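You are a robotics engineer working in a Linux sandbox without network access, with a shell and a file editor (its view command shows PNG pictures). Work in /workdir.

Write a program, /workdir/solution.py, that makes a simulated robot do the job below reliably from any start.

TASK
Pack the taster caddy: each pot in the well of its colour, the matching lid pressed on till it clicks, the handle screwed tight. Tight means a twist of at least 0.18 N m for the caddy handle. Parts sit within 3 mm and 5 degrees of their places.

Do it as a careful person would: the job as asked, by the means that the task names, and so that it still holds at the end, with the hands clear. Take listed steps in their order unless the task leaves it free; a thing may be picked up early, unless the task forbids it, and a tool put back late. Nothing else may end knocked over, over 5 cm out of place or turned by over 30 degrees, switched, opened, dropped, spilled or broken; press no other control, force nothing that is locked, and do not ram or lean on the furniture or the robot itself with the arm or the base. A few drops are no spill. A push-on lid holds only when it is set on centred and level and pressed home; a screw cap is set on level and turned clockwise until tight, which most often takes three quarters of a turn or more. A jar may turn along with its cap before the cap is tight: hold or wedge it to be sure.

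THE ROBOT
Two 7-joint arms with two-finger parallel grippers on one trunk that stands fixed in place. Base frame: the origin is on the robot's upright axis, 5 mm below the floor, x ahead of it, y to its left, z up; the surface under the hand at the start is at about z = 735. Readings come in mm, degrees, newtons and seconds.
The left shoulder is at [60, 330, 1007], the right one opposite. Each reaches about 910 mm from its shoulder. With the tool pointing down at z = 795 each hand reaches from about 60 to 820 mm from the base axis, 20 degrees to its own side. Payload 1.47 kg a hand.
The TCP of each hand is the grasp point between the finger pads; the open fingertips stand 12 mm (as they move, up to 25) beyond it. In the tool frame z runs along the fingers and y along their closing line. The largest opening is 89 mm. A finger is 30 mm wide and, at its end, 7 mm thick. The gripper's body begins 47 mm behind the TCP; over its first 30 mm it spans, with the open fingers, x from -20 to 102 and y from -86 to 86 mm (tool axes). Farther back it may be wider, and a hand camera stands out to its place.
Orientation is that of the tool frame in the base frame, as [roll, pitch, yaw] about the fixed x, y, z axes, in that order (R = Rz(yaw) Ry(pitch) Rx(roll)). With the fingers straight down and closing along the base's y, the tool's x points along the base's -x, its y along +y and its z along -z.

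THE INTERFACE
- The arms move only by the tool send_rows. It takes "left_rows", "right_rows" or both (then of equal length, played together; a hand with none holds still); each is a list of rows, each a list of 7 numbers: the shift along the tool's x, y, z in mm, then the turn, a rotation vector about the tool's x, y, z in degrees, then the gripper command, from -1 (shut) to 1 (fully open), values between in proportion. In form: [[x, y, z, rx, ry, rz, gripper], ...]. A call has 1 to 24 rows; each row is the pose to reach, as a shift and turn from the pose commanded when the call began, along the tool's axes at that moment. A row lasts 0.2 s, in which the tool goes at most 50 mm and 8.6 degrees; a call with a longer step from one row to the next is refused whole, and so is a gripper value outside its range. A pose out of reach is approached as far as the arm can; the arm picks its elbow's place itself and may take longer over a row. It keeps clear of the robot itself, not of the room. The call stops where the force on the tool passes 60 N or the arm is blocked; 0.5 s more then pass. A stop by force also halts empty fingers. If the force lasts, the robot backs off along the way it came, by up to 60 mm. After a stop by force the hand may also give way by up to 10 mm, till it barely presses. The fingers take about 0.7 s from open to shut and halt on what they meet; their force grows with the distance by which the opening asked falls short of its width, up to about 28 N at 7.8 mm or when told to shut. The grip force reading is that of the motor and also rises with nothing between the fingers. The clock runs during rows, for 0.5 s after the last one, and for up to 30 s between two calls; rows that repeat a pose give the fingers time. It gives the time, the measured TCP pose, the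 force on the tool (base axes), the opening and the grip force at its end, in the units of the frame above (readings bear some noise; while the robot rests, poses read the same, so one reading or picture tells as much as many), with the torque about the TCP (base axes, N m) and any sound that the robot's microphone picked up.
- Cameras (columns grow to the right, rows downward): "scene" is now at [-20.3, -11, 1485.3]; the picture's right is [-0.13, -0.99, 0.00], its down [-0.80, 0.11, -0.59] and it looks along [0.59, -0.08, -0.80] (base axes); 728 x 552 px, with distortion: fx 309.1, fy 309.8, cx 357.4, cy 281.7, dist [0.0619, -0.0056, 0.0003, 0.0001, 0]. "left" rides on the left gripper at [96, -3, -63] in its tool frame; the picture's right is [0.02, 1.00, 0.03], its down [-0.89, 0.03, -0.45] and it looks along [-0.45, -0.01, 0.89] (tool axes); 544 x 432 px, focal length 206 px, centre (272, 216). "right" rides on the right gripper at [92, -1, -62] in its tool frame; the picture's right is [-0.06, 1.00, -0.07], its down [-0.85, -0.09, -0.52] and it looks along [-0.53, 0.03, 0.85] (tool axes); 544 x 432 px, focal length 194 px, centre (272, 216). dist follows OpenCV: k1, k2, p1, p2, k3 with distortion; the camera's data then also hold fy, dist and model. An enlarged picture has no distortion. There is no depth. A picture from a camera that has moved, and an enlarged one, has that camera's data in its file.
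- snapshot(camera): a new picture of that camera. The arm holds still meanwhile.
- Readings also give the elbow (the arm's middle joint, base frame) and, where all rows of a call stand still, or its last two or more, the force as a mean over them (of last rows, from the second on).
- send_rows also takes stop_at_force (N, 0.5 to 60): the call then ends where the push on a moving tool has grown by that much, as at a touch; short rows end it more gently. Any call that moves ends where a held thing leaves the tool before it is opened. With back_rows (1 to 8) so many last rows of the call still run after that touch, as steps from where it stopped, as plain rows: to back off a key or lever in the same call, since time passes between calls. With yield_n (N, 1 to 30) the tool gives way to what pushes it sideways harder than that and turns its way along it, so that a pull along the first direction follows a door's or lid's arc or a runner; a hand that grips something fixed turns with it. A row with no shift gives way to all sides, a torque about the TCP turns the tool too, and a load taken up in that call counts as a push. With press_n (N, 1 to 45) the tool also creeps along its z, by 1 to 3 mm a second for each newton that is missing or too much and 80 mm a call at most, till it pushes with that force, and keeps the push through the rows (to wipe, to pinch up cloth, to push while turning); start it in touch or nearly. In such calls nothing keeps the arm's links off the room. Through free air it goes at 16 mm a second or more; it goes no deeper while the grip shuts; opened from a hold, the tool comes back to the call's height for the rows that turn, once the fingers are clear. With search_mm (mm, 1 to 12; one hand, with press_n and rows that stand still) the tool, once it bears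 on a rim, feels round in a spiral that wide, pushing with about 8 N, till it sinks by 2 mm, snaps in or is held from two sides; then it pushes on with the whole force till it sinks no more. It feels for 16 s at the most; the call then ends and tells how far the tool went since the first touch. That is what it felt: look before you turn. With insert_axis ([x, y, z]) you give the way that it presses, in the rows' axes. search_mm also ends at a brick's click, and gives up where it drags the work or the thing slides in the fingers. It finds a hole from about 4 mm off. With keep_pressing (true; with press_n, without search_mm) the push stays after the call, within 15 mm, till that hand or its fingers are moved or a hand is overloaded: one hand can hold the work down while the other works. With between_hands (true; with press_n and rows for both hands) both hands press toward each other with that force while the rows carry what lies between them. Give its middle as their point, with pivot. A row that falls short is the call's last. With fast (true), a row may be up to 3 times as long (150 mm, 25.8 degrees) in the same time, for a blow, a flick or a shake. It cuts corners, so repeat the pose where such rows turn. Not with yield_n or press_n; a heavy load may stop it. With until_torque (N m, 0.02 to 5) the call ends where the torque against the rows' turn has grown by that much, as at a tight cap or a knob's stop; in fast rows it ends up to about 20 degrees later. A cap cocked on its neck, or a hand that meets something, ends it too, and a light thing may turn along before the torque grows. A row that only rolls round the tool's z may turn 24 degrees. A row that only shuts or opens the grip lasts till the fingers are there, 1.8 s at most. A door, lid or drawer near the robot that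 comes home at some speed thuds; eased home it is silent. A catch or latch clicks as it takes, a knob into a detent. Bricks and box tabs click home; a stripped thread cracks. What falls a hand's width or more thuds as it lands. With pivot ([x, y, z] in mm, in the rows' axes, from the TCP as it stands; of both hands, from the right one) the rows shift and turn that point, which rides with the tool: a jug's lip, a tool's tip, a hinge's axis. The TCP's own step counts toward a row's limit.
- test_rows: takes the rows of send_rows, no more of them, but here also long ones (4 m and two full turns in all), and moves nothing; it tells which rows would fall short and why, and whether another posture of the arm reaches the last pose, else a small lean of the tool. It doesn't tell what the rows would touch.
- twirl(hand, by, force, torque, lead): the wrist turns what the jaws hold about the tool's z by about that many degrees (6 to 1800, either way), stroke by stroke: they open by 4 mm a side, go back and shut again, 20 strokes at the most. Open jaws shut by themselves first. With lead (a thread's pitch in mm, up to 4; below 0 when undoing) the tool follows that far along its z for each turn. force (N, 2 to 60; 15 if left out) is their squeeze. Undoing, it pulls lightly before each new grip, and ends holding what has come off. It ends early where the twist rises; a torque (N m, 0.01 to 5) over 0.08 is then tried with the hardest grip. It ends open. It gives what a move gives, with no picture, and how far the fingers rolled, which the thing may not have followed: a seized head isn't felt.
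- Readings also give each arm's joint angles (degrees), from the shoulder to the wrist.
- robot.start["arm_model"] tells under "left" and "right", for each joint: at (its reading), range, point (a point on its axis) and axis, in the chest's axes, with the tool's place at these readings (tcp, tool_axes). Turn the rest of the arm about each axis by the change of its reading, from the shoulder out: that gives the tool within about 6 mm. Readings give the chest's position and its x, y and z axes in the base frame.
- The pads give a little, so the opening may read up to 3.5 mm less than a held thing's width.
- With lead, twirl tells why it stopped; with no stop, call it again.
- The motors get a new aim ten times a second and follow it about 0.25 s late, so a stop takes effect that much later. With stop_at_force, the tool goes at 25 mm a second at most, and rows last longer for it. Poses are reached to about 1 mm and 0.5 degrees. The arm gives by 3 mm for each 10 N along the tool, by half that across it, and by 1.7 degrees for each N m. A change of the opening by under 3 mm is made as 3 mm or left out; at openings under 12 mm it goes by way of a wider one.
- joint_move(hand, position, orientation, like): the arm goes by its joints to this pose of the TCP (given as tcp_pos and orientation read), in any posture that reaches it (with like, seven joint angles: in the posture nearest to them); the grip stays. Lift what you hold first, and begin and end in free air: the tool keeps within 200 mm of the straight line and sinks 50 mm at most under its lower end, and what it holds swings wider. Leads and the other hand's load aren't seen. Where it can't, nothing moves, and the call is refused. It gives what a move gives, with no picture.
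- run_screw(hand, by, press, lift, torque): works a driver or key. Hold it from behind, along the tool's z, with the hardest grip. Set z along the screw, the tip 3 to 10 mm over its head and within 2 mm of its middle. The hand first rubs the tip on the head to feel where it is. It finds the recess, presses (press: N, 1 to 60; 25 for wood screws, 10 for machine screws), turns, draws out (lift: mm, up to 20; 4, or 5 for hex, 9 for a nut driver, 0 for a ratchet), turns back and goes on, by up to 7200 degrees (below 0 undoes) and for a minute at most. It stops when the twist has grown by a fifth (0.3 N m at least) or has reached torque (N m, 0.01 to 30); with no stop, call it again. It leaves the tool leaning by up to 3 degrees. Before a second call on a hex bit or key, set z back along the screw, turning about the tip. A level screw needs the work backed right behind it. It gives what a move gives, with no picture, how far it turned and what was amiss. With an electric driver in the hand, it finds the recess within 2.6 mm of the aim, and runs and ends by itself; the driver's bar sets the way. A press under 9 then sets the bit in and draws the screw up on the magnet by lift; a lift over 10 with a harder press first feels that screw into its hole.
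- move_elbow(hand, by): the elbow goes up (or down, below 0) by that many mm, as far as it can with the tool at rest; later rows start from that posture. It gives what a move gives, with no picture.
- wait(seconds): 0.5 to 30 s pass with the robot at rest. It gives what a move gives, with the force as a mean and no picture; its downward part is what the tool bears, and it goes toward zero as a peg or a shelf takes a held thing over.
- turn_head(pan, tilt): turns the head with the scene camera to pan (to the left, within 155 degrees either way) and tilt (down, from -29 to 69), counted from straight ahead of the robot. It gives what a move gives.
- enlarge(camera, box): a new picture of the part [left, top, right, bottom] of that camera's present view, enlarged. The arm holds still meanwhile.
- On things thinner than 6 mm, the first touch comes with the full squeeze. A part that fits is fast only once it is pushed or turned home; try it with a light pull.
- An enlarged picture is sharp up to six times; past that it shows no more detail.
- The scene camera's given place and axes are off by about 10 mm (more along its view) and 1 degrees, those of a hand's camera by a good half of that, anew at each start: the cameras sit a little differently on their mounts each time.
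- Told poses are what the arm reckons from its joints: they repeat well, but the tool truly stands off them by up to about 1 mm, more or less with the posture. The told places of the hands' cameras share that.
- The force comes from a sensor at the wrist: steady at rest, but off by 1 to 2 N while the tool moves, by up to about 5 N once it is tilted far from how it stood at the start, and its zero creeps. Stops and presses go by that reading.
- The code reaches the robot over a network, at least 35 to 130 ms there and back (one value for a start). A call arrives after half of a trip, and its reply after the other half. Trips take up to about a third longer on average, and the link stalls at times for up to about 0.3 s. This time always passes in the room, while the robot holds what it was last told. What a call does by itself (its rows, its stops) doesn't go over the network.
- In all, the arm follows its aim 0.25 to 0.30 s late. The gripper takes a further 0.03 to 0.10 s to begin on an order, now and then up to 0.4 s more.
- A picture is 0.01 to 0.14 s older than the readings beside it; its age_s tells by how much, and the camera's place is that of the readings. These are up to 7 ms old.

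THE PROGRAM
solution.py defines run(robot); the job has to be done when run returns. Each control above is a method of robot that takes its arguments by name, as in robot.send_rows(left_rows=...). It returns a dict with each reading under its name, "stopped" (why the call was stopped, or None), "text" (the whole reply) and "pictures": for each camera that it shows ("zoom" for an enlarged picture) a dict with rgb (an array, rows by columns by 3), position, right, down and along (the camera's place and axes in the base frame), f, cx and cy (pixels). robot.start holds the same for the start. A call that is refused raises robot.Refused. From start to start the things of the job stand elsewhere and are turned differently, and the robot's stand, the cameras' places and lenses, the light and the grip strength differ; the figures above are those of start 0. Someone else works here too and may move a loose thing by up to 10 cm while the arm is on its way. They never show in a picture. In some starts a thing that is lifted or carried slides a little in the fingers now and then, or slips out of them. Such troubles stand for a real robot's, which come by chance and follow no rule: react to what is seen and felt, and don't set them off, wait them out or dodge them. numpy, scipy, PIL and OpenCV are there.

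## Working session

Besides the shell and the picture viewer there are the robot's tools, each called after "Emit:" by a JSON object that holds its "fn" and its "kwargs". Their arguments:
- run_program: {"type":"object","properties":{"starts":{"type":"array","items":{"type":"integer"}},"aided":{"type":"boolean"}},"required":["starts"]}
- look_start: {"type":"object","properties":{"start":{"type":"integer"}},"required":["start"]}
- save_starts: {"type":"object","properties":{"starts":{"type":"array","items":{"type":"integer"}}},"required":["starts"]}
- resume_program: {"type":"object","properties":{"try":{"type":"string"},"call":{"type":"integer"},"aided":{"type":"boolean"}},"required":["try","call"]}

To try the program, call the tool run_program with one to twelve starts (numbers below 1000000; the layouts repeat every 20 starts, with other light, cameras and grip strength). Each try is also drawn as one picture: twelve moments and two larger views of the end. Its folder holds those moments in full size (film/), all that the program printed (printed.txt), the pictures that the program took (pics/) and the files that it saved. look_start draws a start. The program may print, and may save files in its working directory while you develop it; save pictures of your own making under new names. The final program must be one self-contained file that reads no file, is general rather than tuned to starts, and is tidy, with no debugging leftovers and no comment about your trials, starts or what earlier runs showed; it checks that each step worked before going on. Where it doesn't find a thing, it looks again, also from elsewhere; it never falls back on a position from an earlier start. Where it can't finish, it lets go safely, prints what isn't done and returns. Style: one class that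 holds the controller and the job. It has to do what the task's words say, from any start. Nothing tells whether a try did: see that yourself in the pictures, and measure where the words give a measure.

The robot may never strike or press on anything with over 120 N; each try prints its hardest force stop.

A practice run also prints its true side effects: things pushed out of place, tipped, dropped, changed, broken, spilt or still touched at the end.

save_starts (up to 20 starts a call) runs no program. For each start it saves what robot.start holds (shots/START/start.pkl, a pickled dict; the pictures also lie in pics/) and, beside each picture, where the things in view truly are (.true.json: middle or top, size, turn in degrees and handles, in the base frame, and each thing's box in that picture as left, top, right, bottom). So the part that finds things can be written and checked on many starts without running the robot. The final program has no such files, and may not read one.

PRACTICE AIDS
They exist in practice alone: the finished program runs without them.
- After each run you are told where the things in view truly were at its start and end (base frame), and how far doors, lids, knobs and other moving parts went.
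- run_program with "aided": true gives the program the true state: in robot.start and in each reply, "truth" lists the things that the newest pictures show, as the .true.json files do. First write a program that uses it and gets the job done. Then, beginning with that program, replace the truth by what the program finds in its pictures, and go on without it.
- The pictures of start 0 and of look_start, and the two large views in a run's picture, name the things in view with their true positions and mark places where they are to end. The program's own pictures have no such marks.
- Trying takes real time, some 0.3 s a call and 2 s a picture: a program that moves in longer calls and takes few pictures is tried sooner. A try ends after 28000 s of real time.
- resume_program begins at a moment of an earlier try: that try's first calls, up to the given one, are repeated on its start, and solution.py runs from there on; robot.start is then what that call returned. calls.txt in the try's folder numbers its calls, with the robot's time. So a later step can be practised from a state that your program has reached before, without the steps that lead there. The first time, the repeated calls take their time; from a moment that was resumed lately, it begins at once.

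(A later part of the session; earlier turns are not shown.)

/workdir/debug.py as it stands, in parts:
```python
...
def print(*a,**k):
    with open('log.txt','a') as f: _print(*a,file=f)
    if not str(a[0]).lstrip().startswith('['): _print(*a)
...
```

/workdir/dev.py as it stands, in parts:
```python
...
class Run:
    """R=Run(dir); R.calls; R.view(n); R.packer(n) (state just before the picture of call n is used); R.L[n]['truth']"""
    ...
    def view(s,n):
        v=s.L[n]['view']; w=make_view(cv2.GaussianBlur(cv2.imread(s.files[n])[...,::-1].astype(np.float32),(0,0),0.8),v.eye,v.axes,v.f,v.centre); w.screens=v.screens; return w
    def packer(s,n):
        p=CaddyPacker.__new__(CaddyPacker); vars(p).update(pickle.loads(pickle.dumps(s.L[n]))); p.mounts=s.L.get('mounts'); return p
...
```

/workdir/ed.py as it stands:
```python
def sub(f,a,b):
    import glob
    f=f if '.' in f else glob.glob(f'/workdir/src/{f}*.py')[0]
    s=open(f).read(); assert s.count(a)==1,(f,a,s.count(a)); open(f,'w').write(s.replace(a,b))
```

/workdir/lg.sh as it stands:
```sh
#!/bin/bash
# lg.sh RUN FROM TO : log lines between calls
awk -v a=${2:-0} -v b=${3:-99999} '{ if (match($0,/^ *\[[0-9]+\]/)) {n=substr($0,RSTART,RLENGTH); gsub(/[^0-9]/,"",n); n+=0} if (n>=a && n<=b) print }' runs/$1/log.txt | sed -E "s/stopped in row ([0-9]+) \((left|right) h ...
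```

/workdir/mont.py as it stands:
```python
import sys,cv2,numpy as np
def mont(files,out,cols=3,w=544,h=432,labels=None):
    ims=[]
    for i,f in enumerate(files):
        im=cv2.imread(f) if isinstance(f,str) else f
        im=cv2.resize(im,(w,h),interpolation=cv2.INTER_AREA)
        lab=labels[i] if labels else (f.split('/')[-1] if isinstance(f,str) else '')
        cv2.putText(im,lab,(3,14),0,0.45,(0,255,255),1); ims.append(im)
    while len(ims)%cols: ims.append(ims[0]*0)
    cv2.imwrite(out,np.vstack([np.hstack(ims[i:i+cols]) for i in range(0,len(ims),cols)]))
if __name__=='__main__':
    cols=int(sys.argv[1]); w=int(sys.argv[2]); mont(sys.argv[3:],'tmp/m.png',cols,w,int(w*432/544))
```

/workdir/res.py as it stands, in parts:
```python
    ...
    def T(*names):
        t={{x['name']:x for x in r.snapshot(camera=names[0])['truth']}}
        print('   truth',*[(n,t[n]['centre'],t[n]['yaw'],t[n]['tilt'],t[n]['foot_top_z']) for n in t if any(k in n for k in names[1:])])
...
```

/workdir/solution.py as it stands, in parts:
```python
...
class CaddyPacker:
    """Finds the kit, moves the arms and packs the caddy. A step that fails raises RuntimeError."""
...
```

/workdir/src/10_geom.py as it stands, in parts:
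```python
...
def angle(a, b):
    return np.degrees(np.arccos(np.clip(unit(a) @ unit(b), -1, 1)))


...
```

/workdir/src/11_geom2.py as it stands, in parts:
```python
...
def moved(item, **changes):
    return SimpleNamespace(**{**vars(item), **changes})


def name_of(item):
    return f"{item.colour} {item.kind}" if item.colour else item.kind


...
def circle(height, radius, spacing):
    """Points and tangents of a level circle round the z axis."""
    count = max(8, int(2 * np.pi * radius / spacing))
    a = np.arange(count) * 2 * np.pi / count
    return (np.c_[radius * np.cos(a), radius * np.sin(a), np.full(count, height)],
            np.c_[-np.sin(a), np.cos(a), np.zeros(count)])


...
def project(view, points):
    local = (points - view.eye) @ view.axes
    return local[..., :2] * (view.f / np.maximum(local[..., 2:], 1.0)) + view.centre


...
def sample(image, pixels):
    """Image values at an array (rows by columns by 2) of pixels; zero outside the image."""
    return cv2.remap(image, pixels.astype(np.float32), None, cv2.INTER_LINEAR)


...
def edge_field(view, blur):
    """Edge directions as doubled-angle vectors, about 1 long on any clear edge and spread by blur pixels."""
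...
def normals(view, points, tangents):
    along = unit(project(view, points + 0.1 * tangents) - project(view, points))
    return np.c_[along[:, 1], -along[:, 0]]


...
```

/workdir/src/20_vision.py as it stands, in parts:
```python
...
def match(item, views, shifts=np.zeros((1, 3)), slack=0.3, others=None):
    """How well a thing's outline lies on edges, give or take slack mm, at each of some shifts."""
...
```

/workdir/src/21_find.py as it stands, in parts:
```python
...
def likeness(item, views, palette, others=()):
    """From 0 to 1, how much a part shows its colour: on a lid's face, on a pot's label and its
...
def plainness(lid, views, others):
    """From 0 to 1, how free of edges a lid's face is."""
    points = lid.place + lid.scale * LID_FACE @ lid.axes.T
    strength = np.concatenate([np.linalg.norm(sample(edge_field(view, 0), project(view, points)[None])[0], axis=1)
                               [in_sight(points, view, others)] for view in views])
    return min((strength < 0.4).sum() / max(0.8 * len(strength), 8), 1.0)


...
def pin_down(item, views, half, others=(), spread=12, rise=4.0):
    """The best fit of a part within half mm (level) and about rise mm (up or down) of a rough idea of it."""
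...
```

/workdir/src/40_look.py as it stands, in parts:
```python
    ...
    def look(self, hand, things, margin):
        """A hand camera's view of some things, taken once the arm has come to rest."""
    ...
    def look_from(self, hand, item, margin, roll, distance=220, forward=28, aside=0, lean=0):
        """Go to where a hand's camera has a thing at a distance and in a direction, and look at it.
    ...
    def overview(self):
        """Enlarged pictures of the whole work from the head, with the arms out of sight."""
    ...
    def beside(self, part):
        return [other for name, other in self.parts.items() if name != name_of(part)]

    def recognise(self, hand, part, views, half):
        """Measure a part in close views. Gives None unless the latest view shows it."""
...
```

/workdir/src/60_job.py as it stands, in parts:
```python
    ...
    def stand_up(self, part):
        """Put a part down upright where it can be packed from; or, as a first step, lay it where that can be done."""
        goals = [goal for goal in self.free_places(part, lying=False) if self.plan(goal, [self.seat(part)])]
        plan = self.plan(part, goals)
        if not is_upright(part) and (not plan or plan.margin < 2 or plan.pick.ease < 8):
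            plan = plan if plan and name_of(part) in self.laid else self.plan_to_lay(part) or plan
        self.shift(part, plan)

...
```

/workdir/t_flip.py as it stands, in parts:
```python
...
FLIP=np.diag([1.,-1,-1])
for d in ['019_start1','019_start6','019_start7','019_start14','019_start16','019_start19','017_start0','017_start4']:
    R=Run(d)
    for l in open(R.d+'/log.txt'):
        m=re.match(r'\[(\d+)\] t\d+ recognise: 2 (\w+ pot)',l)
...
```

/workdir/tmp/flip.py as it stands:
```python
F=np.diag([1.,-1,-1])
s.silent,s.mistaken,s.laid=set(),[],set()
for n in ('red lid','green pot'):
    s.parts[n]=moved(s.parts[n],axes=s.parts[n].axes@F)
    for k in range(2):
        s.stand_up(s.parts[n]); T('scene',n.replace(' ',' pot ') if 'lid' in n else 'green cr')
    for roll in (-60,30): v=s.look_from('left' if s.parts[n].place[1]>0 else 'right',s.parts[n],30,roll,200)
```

Emit:
{"fn": "resume_program", "kwargs": {"try": "runs/019_start6", "call": 51, "aided": true}}

```text
start 6: the program ran to its end; ended at 271 s after 110 calls; force stops 0; side effects: none; picture: runs/023_start6/film.png
truly, at the start (base frame, mm): taster caddy middle [586.0, -28.0, 749.0], turned -163.0 degrees; red cracker pot middle [710.0, -392.0, 757.0], turned -146.0 degrees; green cracker pot middle [590.0, -342.0, 765.0], turned -19.0 degrees; orange cracker pot middle [554.0, 257.0, 765.0], turned -103.0 degrees; cream cracker pot middle [739.0, 235.0, 765.0], turned -74.0 degrees; red pot lid middle [499.0, 135.0, 742.0], turned 169.0 degrees; green pot lid middle [490.0, -324.0, 742.0], turned -39.0 degrees; orange pot lid middle [751.0, 162.0, 742.0], turned 36.0 degrees; cream pot lid middle [482.0, -215.0, 742.0], turned -63.0 degrees; caddy handle middle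 [604.0, -182.0, 748.0], turned 143.0 degrees; brown mailer left lid wing middle [537.0, -513.0, 729.0], turned to 0.0 degrees (shut 90.0, open 0.0); caddy parts board middle [620.0, -263.0, 732.0], turned -83.0 degrees; caddy parts board middle [629.0, 210.0, 732.0], turned -89.0 degrees; brown mailer left back ear middle [475.0, -579.0, 729.0], turned to 0.0 degrees (shut 90.0, open 0.0); brown mailer tuck flap middle [670.0, -505.0, 729.0], turned to -0.0 degrees (shut 90.0, open 0.0); brown mailer lid middle [625.0, -573.0, 729.0], turned to -0.0 degrees (shut 90.0, open 0.0)
truly, at the end (base frame, mm): taster caddy middle [586.0, -28.0, 749.0], turned -163.0 degrees; red cracker pot middle [710.0, -392.0, 757.0], turned -146.0 degrees; green cracker pot middle [586.0, -288.0, 765.0], turned -7.0 degrees; orange cracker pot middle [554.0, 258.0, 765.0], turned -103.0 degrees; cream cracker pot middle [739.0, 235.0, 765.0], turned -74.0 degrees; red pot lid middle [545.0, 172.0, 742.0], turned 164.0 degrees; green pot lid middle [490.0, -324.0, 742.0], turned -39.0 degrees; orange pot lid middle [751.0, 162.0, 742.0], turned 36.0 degrees; cream pot lid middle [482.0, -215.0, 742.0], turned -63.0 degrees; caddy handle middle [604.0, -182.0, 748.0], turned 143.0 degrees; caddy parts board middle [620.0, -263.0, 732.0], turned -83.0 degrees; brown mailer left lid wing middle [537.0, -513.0, 729.0], turned to 0.0 degrees (shut 90.0, open 0.0); brown mailer tuck flap middle [670.0, -505.0, 729.0], turned to -0.0 degrees (shut 90.0, open 0.0); brown mailer lid middle [625.0, -573.0, 729.0], turned to -0.0 degrees (shut 90.0, open 0.0); brown mailer left back ear middle [475.0, -579.0, 729.0], turned to 0.0 degrees (shut 90.0, open 0.0); brown mailer back wall middle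 [577.0, -645.0, 729.0], turned to -0.0 degrees (shut 90.0, open 0.0)
truly, parts that move: brown mailer left lid wing turns from 90 (shut) to 0 (open) degrees: 0 at the start, 0 to 0 on the way, 0 at the end; brown mailer left back ear turns from 90 (shut) to 0 (open) degrees: 0 at the start, 0 to 0 on the way, 0 at the end; brown mailer tuck flap turns from 90 (shut) to 0 (open) degrees: -0 at the start, -0 to -0 on the way, -0 at the end; brown mailer lid turns from 90 (shut) to 0 (open) degrees: -0 at the start, -0 to -0 on the way, -0 at the end; brown mailer left front ear turns from 90 (shut) to 0 (open) degrees: -0 at the start, -0 to -0 on the way, -0 at the end; brown mailer left inner wall turns from 90 (shut) to 0 (open) degrees: 0 at the start, 0 to 0 on the way, 0 at the end; brown mailer left wall top turns from 90 (shut) to 0 (open) degrees: 0 at the start, 0 to 0 on the way, 0 at the end; brown mailer left outer wall turns from 90 (shut) to 0 (open) degrees: 0 at the start, 0 to 0 on the way, 0 at the end
   truth ('red pot lid', [688.0, -289.0, 764.0], 169.0, 90, [724.0, 805.0])
   truth ('red pot lid', [545.0, 172.0, 742.0], 164.0, 0, [736.0, 748.0])
   truth ('green cracker pot', [587.0, -290.0, 761.0], 30.0, 90, [731.0, 791.0])
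   truth ('green cracker pot', [586.0, -288.0, 765.0], -7.0, 0, [736.0, 794.0])
```

```bash
cd /workdir && ./lg.sh 023_start6 0 999 170
```

```text
[55] t97 recognise: 1 red lid [498.9 134.8 740.9] tilt 177.6 sc 0.81 r 1.02 ERR [-0.1 -0.2 -1.1] T3
[59] t101 recognise: 2 red lid [498.8 134.9 741.1] tilt 177.6 sc 0.82 r 1.05 ERR [-0.2 -0.1 -0.9] T3
[63] t109 pick_up: red lid right tilt -132 h 1.2 open 75 merit 26.7 margin 7.1 ease 36,14 w 58.7/58.6
[68] t118 check_hold: red lid [ 685.9 -288.7 785.6] tilt 90.1 sc 0.63 r 1.05 ERR [-0.1 -0.7 0.6] T90 d [0.3 0.3 0.3] [0. 0. 0.]
 [71] {saf: 3.0} p[689.5, -268.8, 775.6] F[0.7, -0.8, 0.3] T[0.04, 0.09, -0.05] w58.3 q7 -66.4 TOUCH 12
 truth (red pot lid, [688.0, -289.0, 764.0], 169.0, 90, [724.0, 805.0])
[81] t139 recognise: 1 red lid [ 688.2 -288.8 765.1] tilt 88.6 sc 0.55 r 0.68 ERR [0.2 0.2 1.1] T90
[84] t143 recognise: 2 red lid [ 688.2 -288.8 764.8] tilt 89.2 sc 0.56 r 0.74 ERR [0.2 0.2 0.8] T90
[87] t151 pick_up: red lid right tilt 48 h -1.2 open 75 merit 26.3 margin 5.7 ease 10,36 w 57.6/58.6
[92] t159 check_hold: red lid [545.3 171.7 762.3] tilt 0.4 sc 0.73 r 0.74 ERR [ 0.3 -0.3 -0.7] T1 d [ 0.1 -0.2 0.1] [ 0. -0. 0.]
 [95] {saf: 3.0} p[548.4, 162.8, 762.1] F[-0.9, 0.7, -0.2] T[0.04, -0.04, -0.09] w57.6 q7 -89.4 TOUCH 12
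 truth (red pot lid, [545.0, 172.0, 742.0], 164.0, 0, [736.0, 748.0])
[109] t189 recognise: 1 green pot [ 588.3 -341.9 764.4] tilt 178.5 sc 0.57 r 0.99 ERR [-1.7 0.1 -0.6] T0
[113] t194 recognise: 2 green pot [ 589.3 -342.3 766. ] tilt 179.8 sc 0.51 r 0.84 ERR [-0.7 -0.3 1. ] T0
[116] t200 pick_up: green pot right tilt 140 h -10.4 open 68 merit 27.8 margin 23.6 ease 28,25 w 50.8/51.8
[121] t208 check_hold: green pot [ 586.3 -288.6 781.5] tilt 90.1 sc 0.26 r 0.84 ERR [-0.7 1.4 0.5] T90 d [ 0.3 -0.1 -0.3] [ 0. 0. -0.]
 [124] {saf: 3.0} p[576.3, -272.3, 769.3] F[0.2, -0.8, -0.4] T[0.08, 0.0, 0.05] w50.8 q7 132.4 TOUCH 11
 truth (green cracker pot, [587.0, -290.0, 761.0], 30.0, 90, [731.0, 791.0])
[134] t229 recognise: 1 green pot [ 586.5 -290. 761.8] tilt 89.6 sc 0.46 r 0.79 ERR [-0.5 0. 0.8] T90
[139] t237 recognise: 2 green pot [ 586.6 -290. 762.1] tilt 89.6 sc 0.45 r 0.75 ERR [-0.4 0. 1.1] T90
[142] t246 pick_up: green pot right tilt -40 h 10.4 open 68 merit 27.9 margin 24.0 ease 25,32 w 50.8/51.8
[147] t253 check_hold: green pot [ 585. -289.6 784. ] tilt 0.2 sc 0.44 r 0.75 ERR [ 0. -1.6 1. ] T1 d [-0.1 -0.3 -0.2] [-0. 0. 0.]
 [150] {saf: 3.0} p[583.1, -295.9, 786.0] F[-0.9, 0.5, -0.4] T[0.03, -0.11, -0.09] w50.8 q7 59.9 TOUCH 10
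 truth (green cracker pot, [586.0, -288.0, 765.0], -7.0, 0, [736.0, 794.0])
```

```bash
cd /workdir && cat > pm.py <<'E'
"""pm.py RUN COLS WIDTH calls... -> tmp/m.png"""
from dev import *
import os
R=Run(sys.argv[1]); os.system(f"python3 mont.py {sys.argv[2]} {sys.argv[3]} "+' '.join(R.files[int(n)] for n in sys.argv[4:]))
E
python3 pm.py 023_start6 3 460 68 81 84 121 134 139
```

```text
(no output)
```

View /workdir/tmp/m.png

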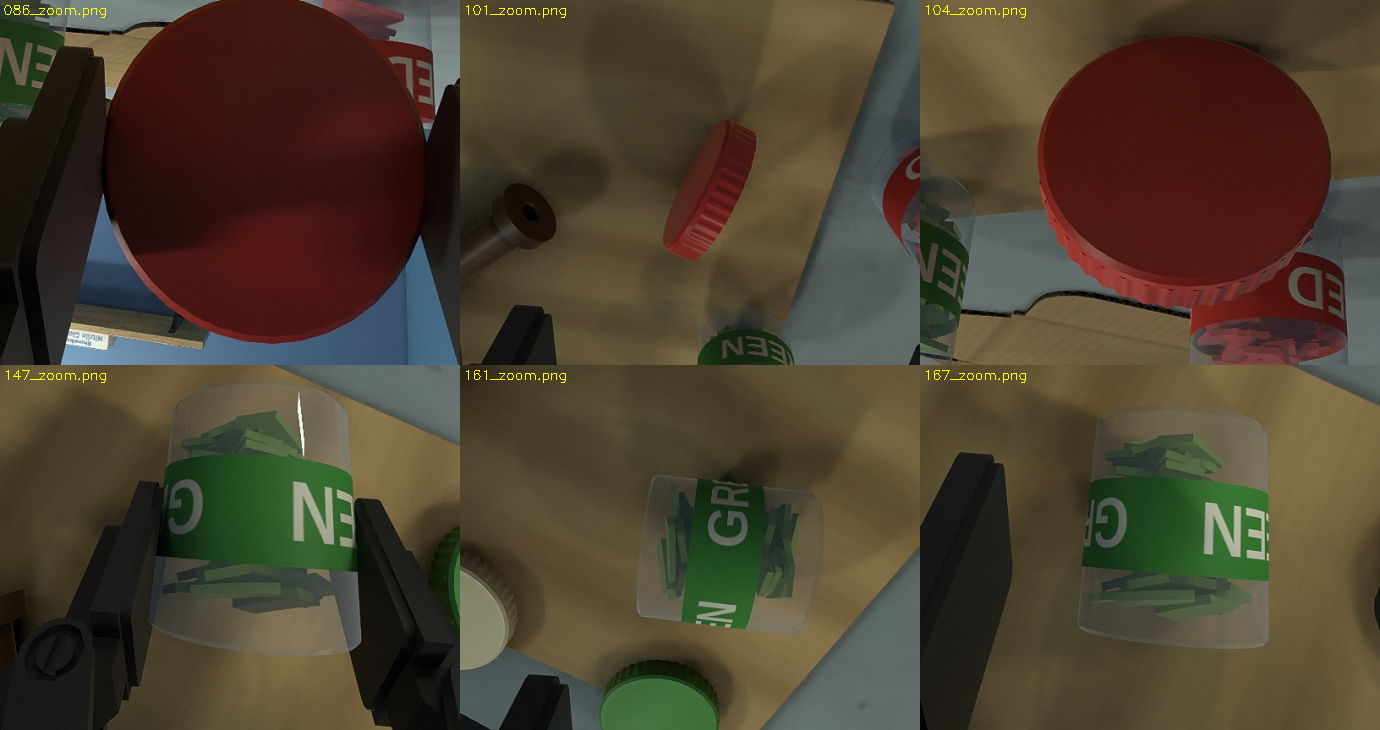

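```bash
cd /workdir && cat > tmp/flip2.py <<'E'
F=np.diag([1.,-1,-1]); n='red lid'
rec=CaddyPacker.recognise
lid=s.recognise('right',s.parts[n],[s.look('right',[s.parts[n]],30)],9); want=-lid.axes[:,2]
def rec2(s,h,p,v,hf):
    o=rec(s,h,p,v,hf)
    if o and name_of(o)==n and o.axes[:,2]@want<0: o.axes=o.axes@F
    return o
CaddyPacker.recognise=rec2
s.parts[n]=moved(lid,axes=lid.axes@F)
s.stand_up(s.parts[n]); T('scene','red pot lid')
for roll in (-60,30): v=s.look_from('left' if s.parts[n].place[1]>0 else 'right',s.parts[n],30,roll,200)
s.overview()
E
python3 - <<'E'
from ed import sub
sub('50','''                effort = abs(pick.roll - place.roll) / 90 + (1.5 if hand in self.parked else abs(pick.roll - roll) / 150)
''','''                effort = (abs(pick.roll - place.roll) / 90 + np.linalg.norm(place.part.place - part.place) / 120
                          + (1.5 if hand in self.parked else abs(pick.roll - roll) / 150))
''')
E
python3 res.py runs/023_start6 81 tmp/flip2.py; tail -3 runs/023_start6/calls.txt; head -3 runs/023_start6/calls.txt
```

```text
state from call 81
159 270.2 s joint_move
160 271.3 s wait
161 271.4 s enlarge
1 2.8 s joint_move
2 6.4 s joint_move
3 7.6 s turn_head
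```

Emit:
{"fn": "resume_program", "kwargs": {"try": "runs/023_start6", "call": 81, "aided": true}}

```text
start 6: the program ran to its end; ended at 189 s after 36 calls; force stops 0; side effects: none; picture: runs/024_start6/film.png
truly, at the start (base frame, mm): taster caddy middle [586.0, -28.0, 749.0], turned -163.0 degrees; red cracker pot middle [710.0, -392.0, 757.0], turned -146.0 degrees; green cracker pot middle [590.0, -342.0, 765.0], turned -19.0 degrees; orange cracker pot middle [554.0, 257.0, 765.0], turned -103.0 degrees; cream cracker pot middle [739.0, 235.0, 765.0], turned -74.0 degrees; red pot lid middle [499.0, 135.0, 742.0], turned 169.0 degrees; green pot lid middle [490.0, -324.0, 742.0], turned -39.0 degrees; orange pot lid middle [751.0, 162.0, 742.0], turned 36.0 degrees; cream pot lid middle [482.0, -215.0, 742.0], turned -63.0 degrees; caddy handle middle [604.0, -182.0, 748.0], turned 143.0 degrees; brown mailer left lid wing middle [537.0, -513.0, 729.0], turned to 0.0 degrees (shut 90.0, open 0.0); caddy parts board middle [620.0, -263.0, 732.0], turned -83.0 degrees; caddy parts board middle [629.0, 210.0, 732.0], turned -89.0 degrees; brown mailer left back ear middle [475.0, -579.0, 729.0], turned to 0.0 degrees (shut 90.0, open 0.0); brown mailer tuck flap middle [670.0, -505.0, 729.0], turned to -0.0 degrees (shut 90.0, open 0.0); brown mailer lid middle [625.0, -573.0, 729.0], turned to -0.0 degrees (shut 90.0, open 0.0)
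truly, at the end (base frame, mm): taster caddy middle [586.0, -28.0, 749.0], turned -163.0 degrees; red cracker pot middle [710.0, -392.0, 757.0], turned -146.0 degrees; green cracker pot middle [590.0, -342.0, 765.0], turned -19.0 degrees; orange cracker pot middle [554.0, 257.0, 765.0], turned -103.0 degrees; cream cracker pot middle [739.0, 235.0, 765.0], turned -74.0 degrees; red pot lid middle [686.0, -288.0, 742.0], turned -140.0 degrees; green pot lid middle [490.0, -324.0, 742.0], turned -39.0 degrees; orange pot lid middle [751.0, 162.0, 742.0], turned 36.0 degrees; cream pot lid middle [482.0, -215.0, 742.0], turned -63.0 degrees; caddy handle middle [604.0, -182.0, 748.0], turned 143.0 degrees; brown mailer left front ear middle [379.0, -724.0, 729.0], turned to -0.0 degrees (shut 90.0, open 0.0); brown mailer left inner wall middle [375.0, -617.0, 729.0], turned to 0.0 degrees (shut 90.0, open 0.0); brown mailer left wall top middle [399.0, -633.0, 729.0], turned to 0.0 degrees (shut 90.0, open 0.0); brown mailer left outer wall middle [424.0, -650.0, 729.0], turned to 0.0 degrees (shut 90.0, open 0.0); brown mailer left back ear middle [475.0, -579.0, 729.0], turned to 0.0 degrees (shut 90.0, open 0.0); brown mailer front wall middle [480.0, -792.0, 729.0], turned to 0.0 degrees (shut 90.0, open 0.0)
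truly, parts that move: brown mailer left lid wing turns from 90 (shut) to 0 (open) degrees: 0 at the start, 0 to 0 on the way, 0 at the end; brown mailer left back ear turns from 90 (shut) to 0 (open) degrees: 0 at the start, 0 to 0 on the way, 0 at the end; brown mailer tuck flap turns from 90 (shut) to 0 (open) degrees: -0 at the start, -0 to -0 on the way, -0 at the end; brown mailer lid turns from 90 (shut) to 0 (open) degrees: -0 at the start, -0 to -0 on the way, -0 at the end; brown mailer left front ear turns from 90 (shut) to 0 (open) degrees: -0 at the start, -0 to -0 on the way, -0 at the end; brown mailer left inner wall turns from 90 (shut) to 0 (open) degrees: 0 at the start, 0 to 0 on the way, 0 at the end; brown mailer left wall top turns from 90 (shut) to 0 (open) degrees: 0 at the start, 0 to 0 on the way, 0 at the end; brown mailer left outer wall turns from 90 (shut) to 0 (open) degrees: 0 at the start, 0 to 0 on the way, 0 at the end
   truth ('red pot lid', [686.0, -288.0, 742.0], -140.0, 180, [736.0, 748.0])
```

```bash
cd /workdir && python3 - <<'E'
from dev import *
import os
R=Run('024_start6'); print(R.calls)
os.system("python3 mont.py 4 400 "+' '.join(R.files[n] for n in R.calls[1:6]+R.calls[-2:-1]))
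E
```

```text
[84, 87, 90, 99, 110, 113, 115, 116, 117]
```

View /workdir/tmp/m.png

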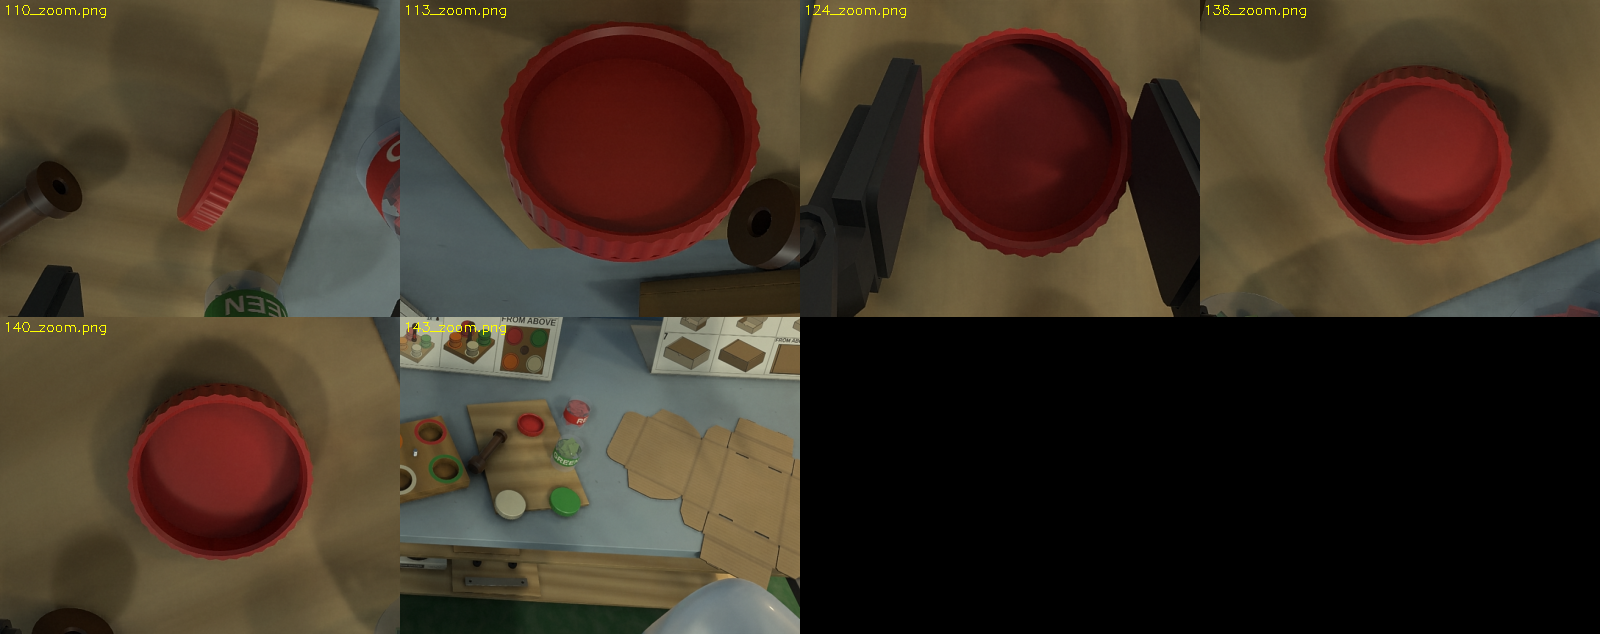

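```bash
cd /workdir && cat > t_hollow.py <<'E'
from dev import *
def cues(lid,v):
    side=np.sign((v.eye-lid.place)@lid.axes[:,2]); out=[]
    P=lambda r: lid.place+lid.scale*circle(5.3*side,r,2)[0]@lid.axes.T
    for r in (22,23,24,24.5,25,25.5,26):
        p=P(r); t=circle(0,r,2)[1]@lid.axes.T; n=normals(v,p,t); d=np.c_[n[:,0]**2-n[:,1]**2,2*n[:,0]*n[:,1]]
        out.append((sample(edge_field(v,0.3*v.f/np.linalg.norm(v.eye-lid.place)),project(v,p)[None])[0]*d).sum(1).clip(-.3,1).mean())
    L=lambda r: np.log(sample(v.rgb,project(v,P(r))[None])[0].max(1)+5)
    return np.array(out),np.median(L(23))-np.median(L(8)),angle(v.eye-lid.place,side*lid.axes[:,2])
R=Run('024_start6')
for n in (87,90,99,110,113):
    p=R.packer(n); v=R.view(n); t=R.L[n]['truth']['red pot lid']; lid=p.parts['red lid']
    if n==99: lid=moved(lid,axes=np.eye(3))
    lid=pin_down(moved(lid,place=np.array(t['centre'])),[v],6); print(n,*cues(lid,v),'sc %.2f'%lid.score,'plain %.2f'%plainness(lid,[v],()),'like %.2f'%likeness(lid,[v],p.palette['right']),lid.place-t['centre'])
A=[]
for d in ['019_start6','019_start7','019_start14','019_start16','019_start19','017_start0','017_start4','017_start5']:
    R=Run(d)
    for l in open(R.d+'/log.txt'):
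        m=re.match(r'\[(\d+)\] t\d+ recognise: 2 (\w+ lid)',l)
        if not m: continue
        n=int(m[1]); k=R.calls.index(n); views=[R.view(R.calls[k-1]),R.view(n)]
        p=R.packer(n); lid=pin_down(p.parts[m[2]],views,6,p.beside(p.parts[m[2]]))
        for v in views: c=cues(lid,v); A.append(np.r_[c[0],c[1]])
A=np.array(A); print(len(A)); print(A.mean(0)); print(A.max(0)); print(A.min(0))
E
python3 t_hollow.py
```

```text
87 [0.29 0.36 0.4  0.43 0.46 0.48 0.51] -0.015920162 76.84241831509306 sc 0.56 plain 1.00 like 1.00 [-0.13 -0.3   0.61]
90 [0.14 0.14 0.32 0.34 0.25 0.23 0.39] -0.25979424 34.20301106930965 sc 0.60 plain 1.00 like 1.00 [-0.11 -1.7   0.62]
99 [0.14 0.45 0.36 0.29 0.58 0.33 0.19] -0.29465866 4.901536305996863 sc 0.59 plain 1.00 like 1.00 [0.01 0.08 0.86]
110 [0.17 0.19 0.2  0.25 0.39 0.55 0.52] -0.49664497 27.742714438391335 sc 0.66 plain 0.95 like 1.00 [-0.33 -1.28 -1.01]
113 [0.18 0.15 0.23 0.38 0.35 0.37 0.38] -0.50024605 26.19213695721869 sc 0.74 plain 1.00 like 1.00 [-0.49 -0.73  0.95]
68
[-0.   -0.    0.    0.    0.01  0.03  0.09  0.  ]
[0.02 0.03 0.02 0.04 0.08 0.12 0.17 0.06]
[-0.02 -0.04 -0.03 -0.03 -0.01 -0.01  0.02 -0.02]
```

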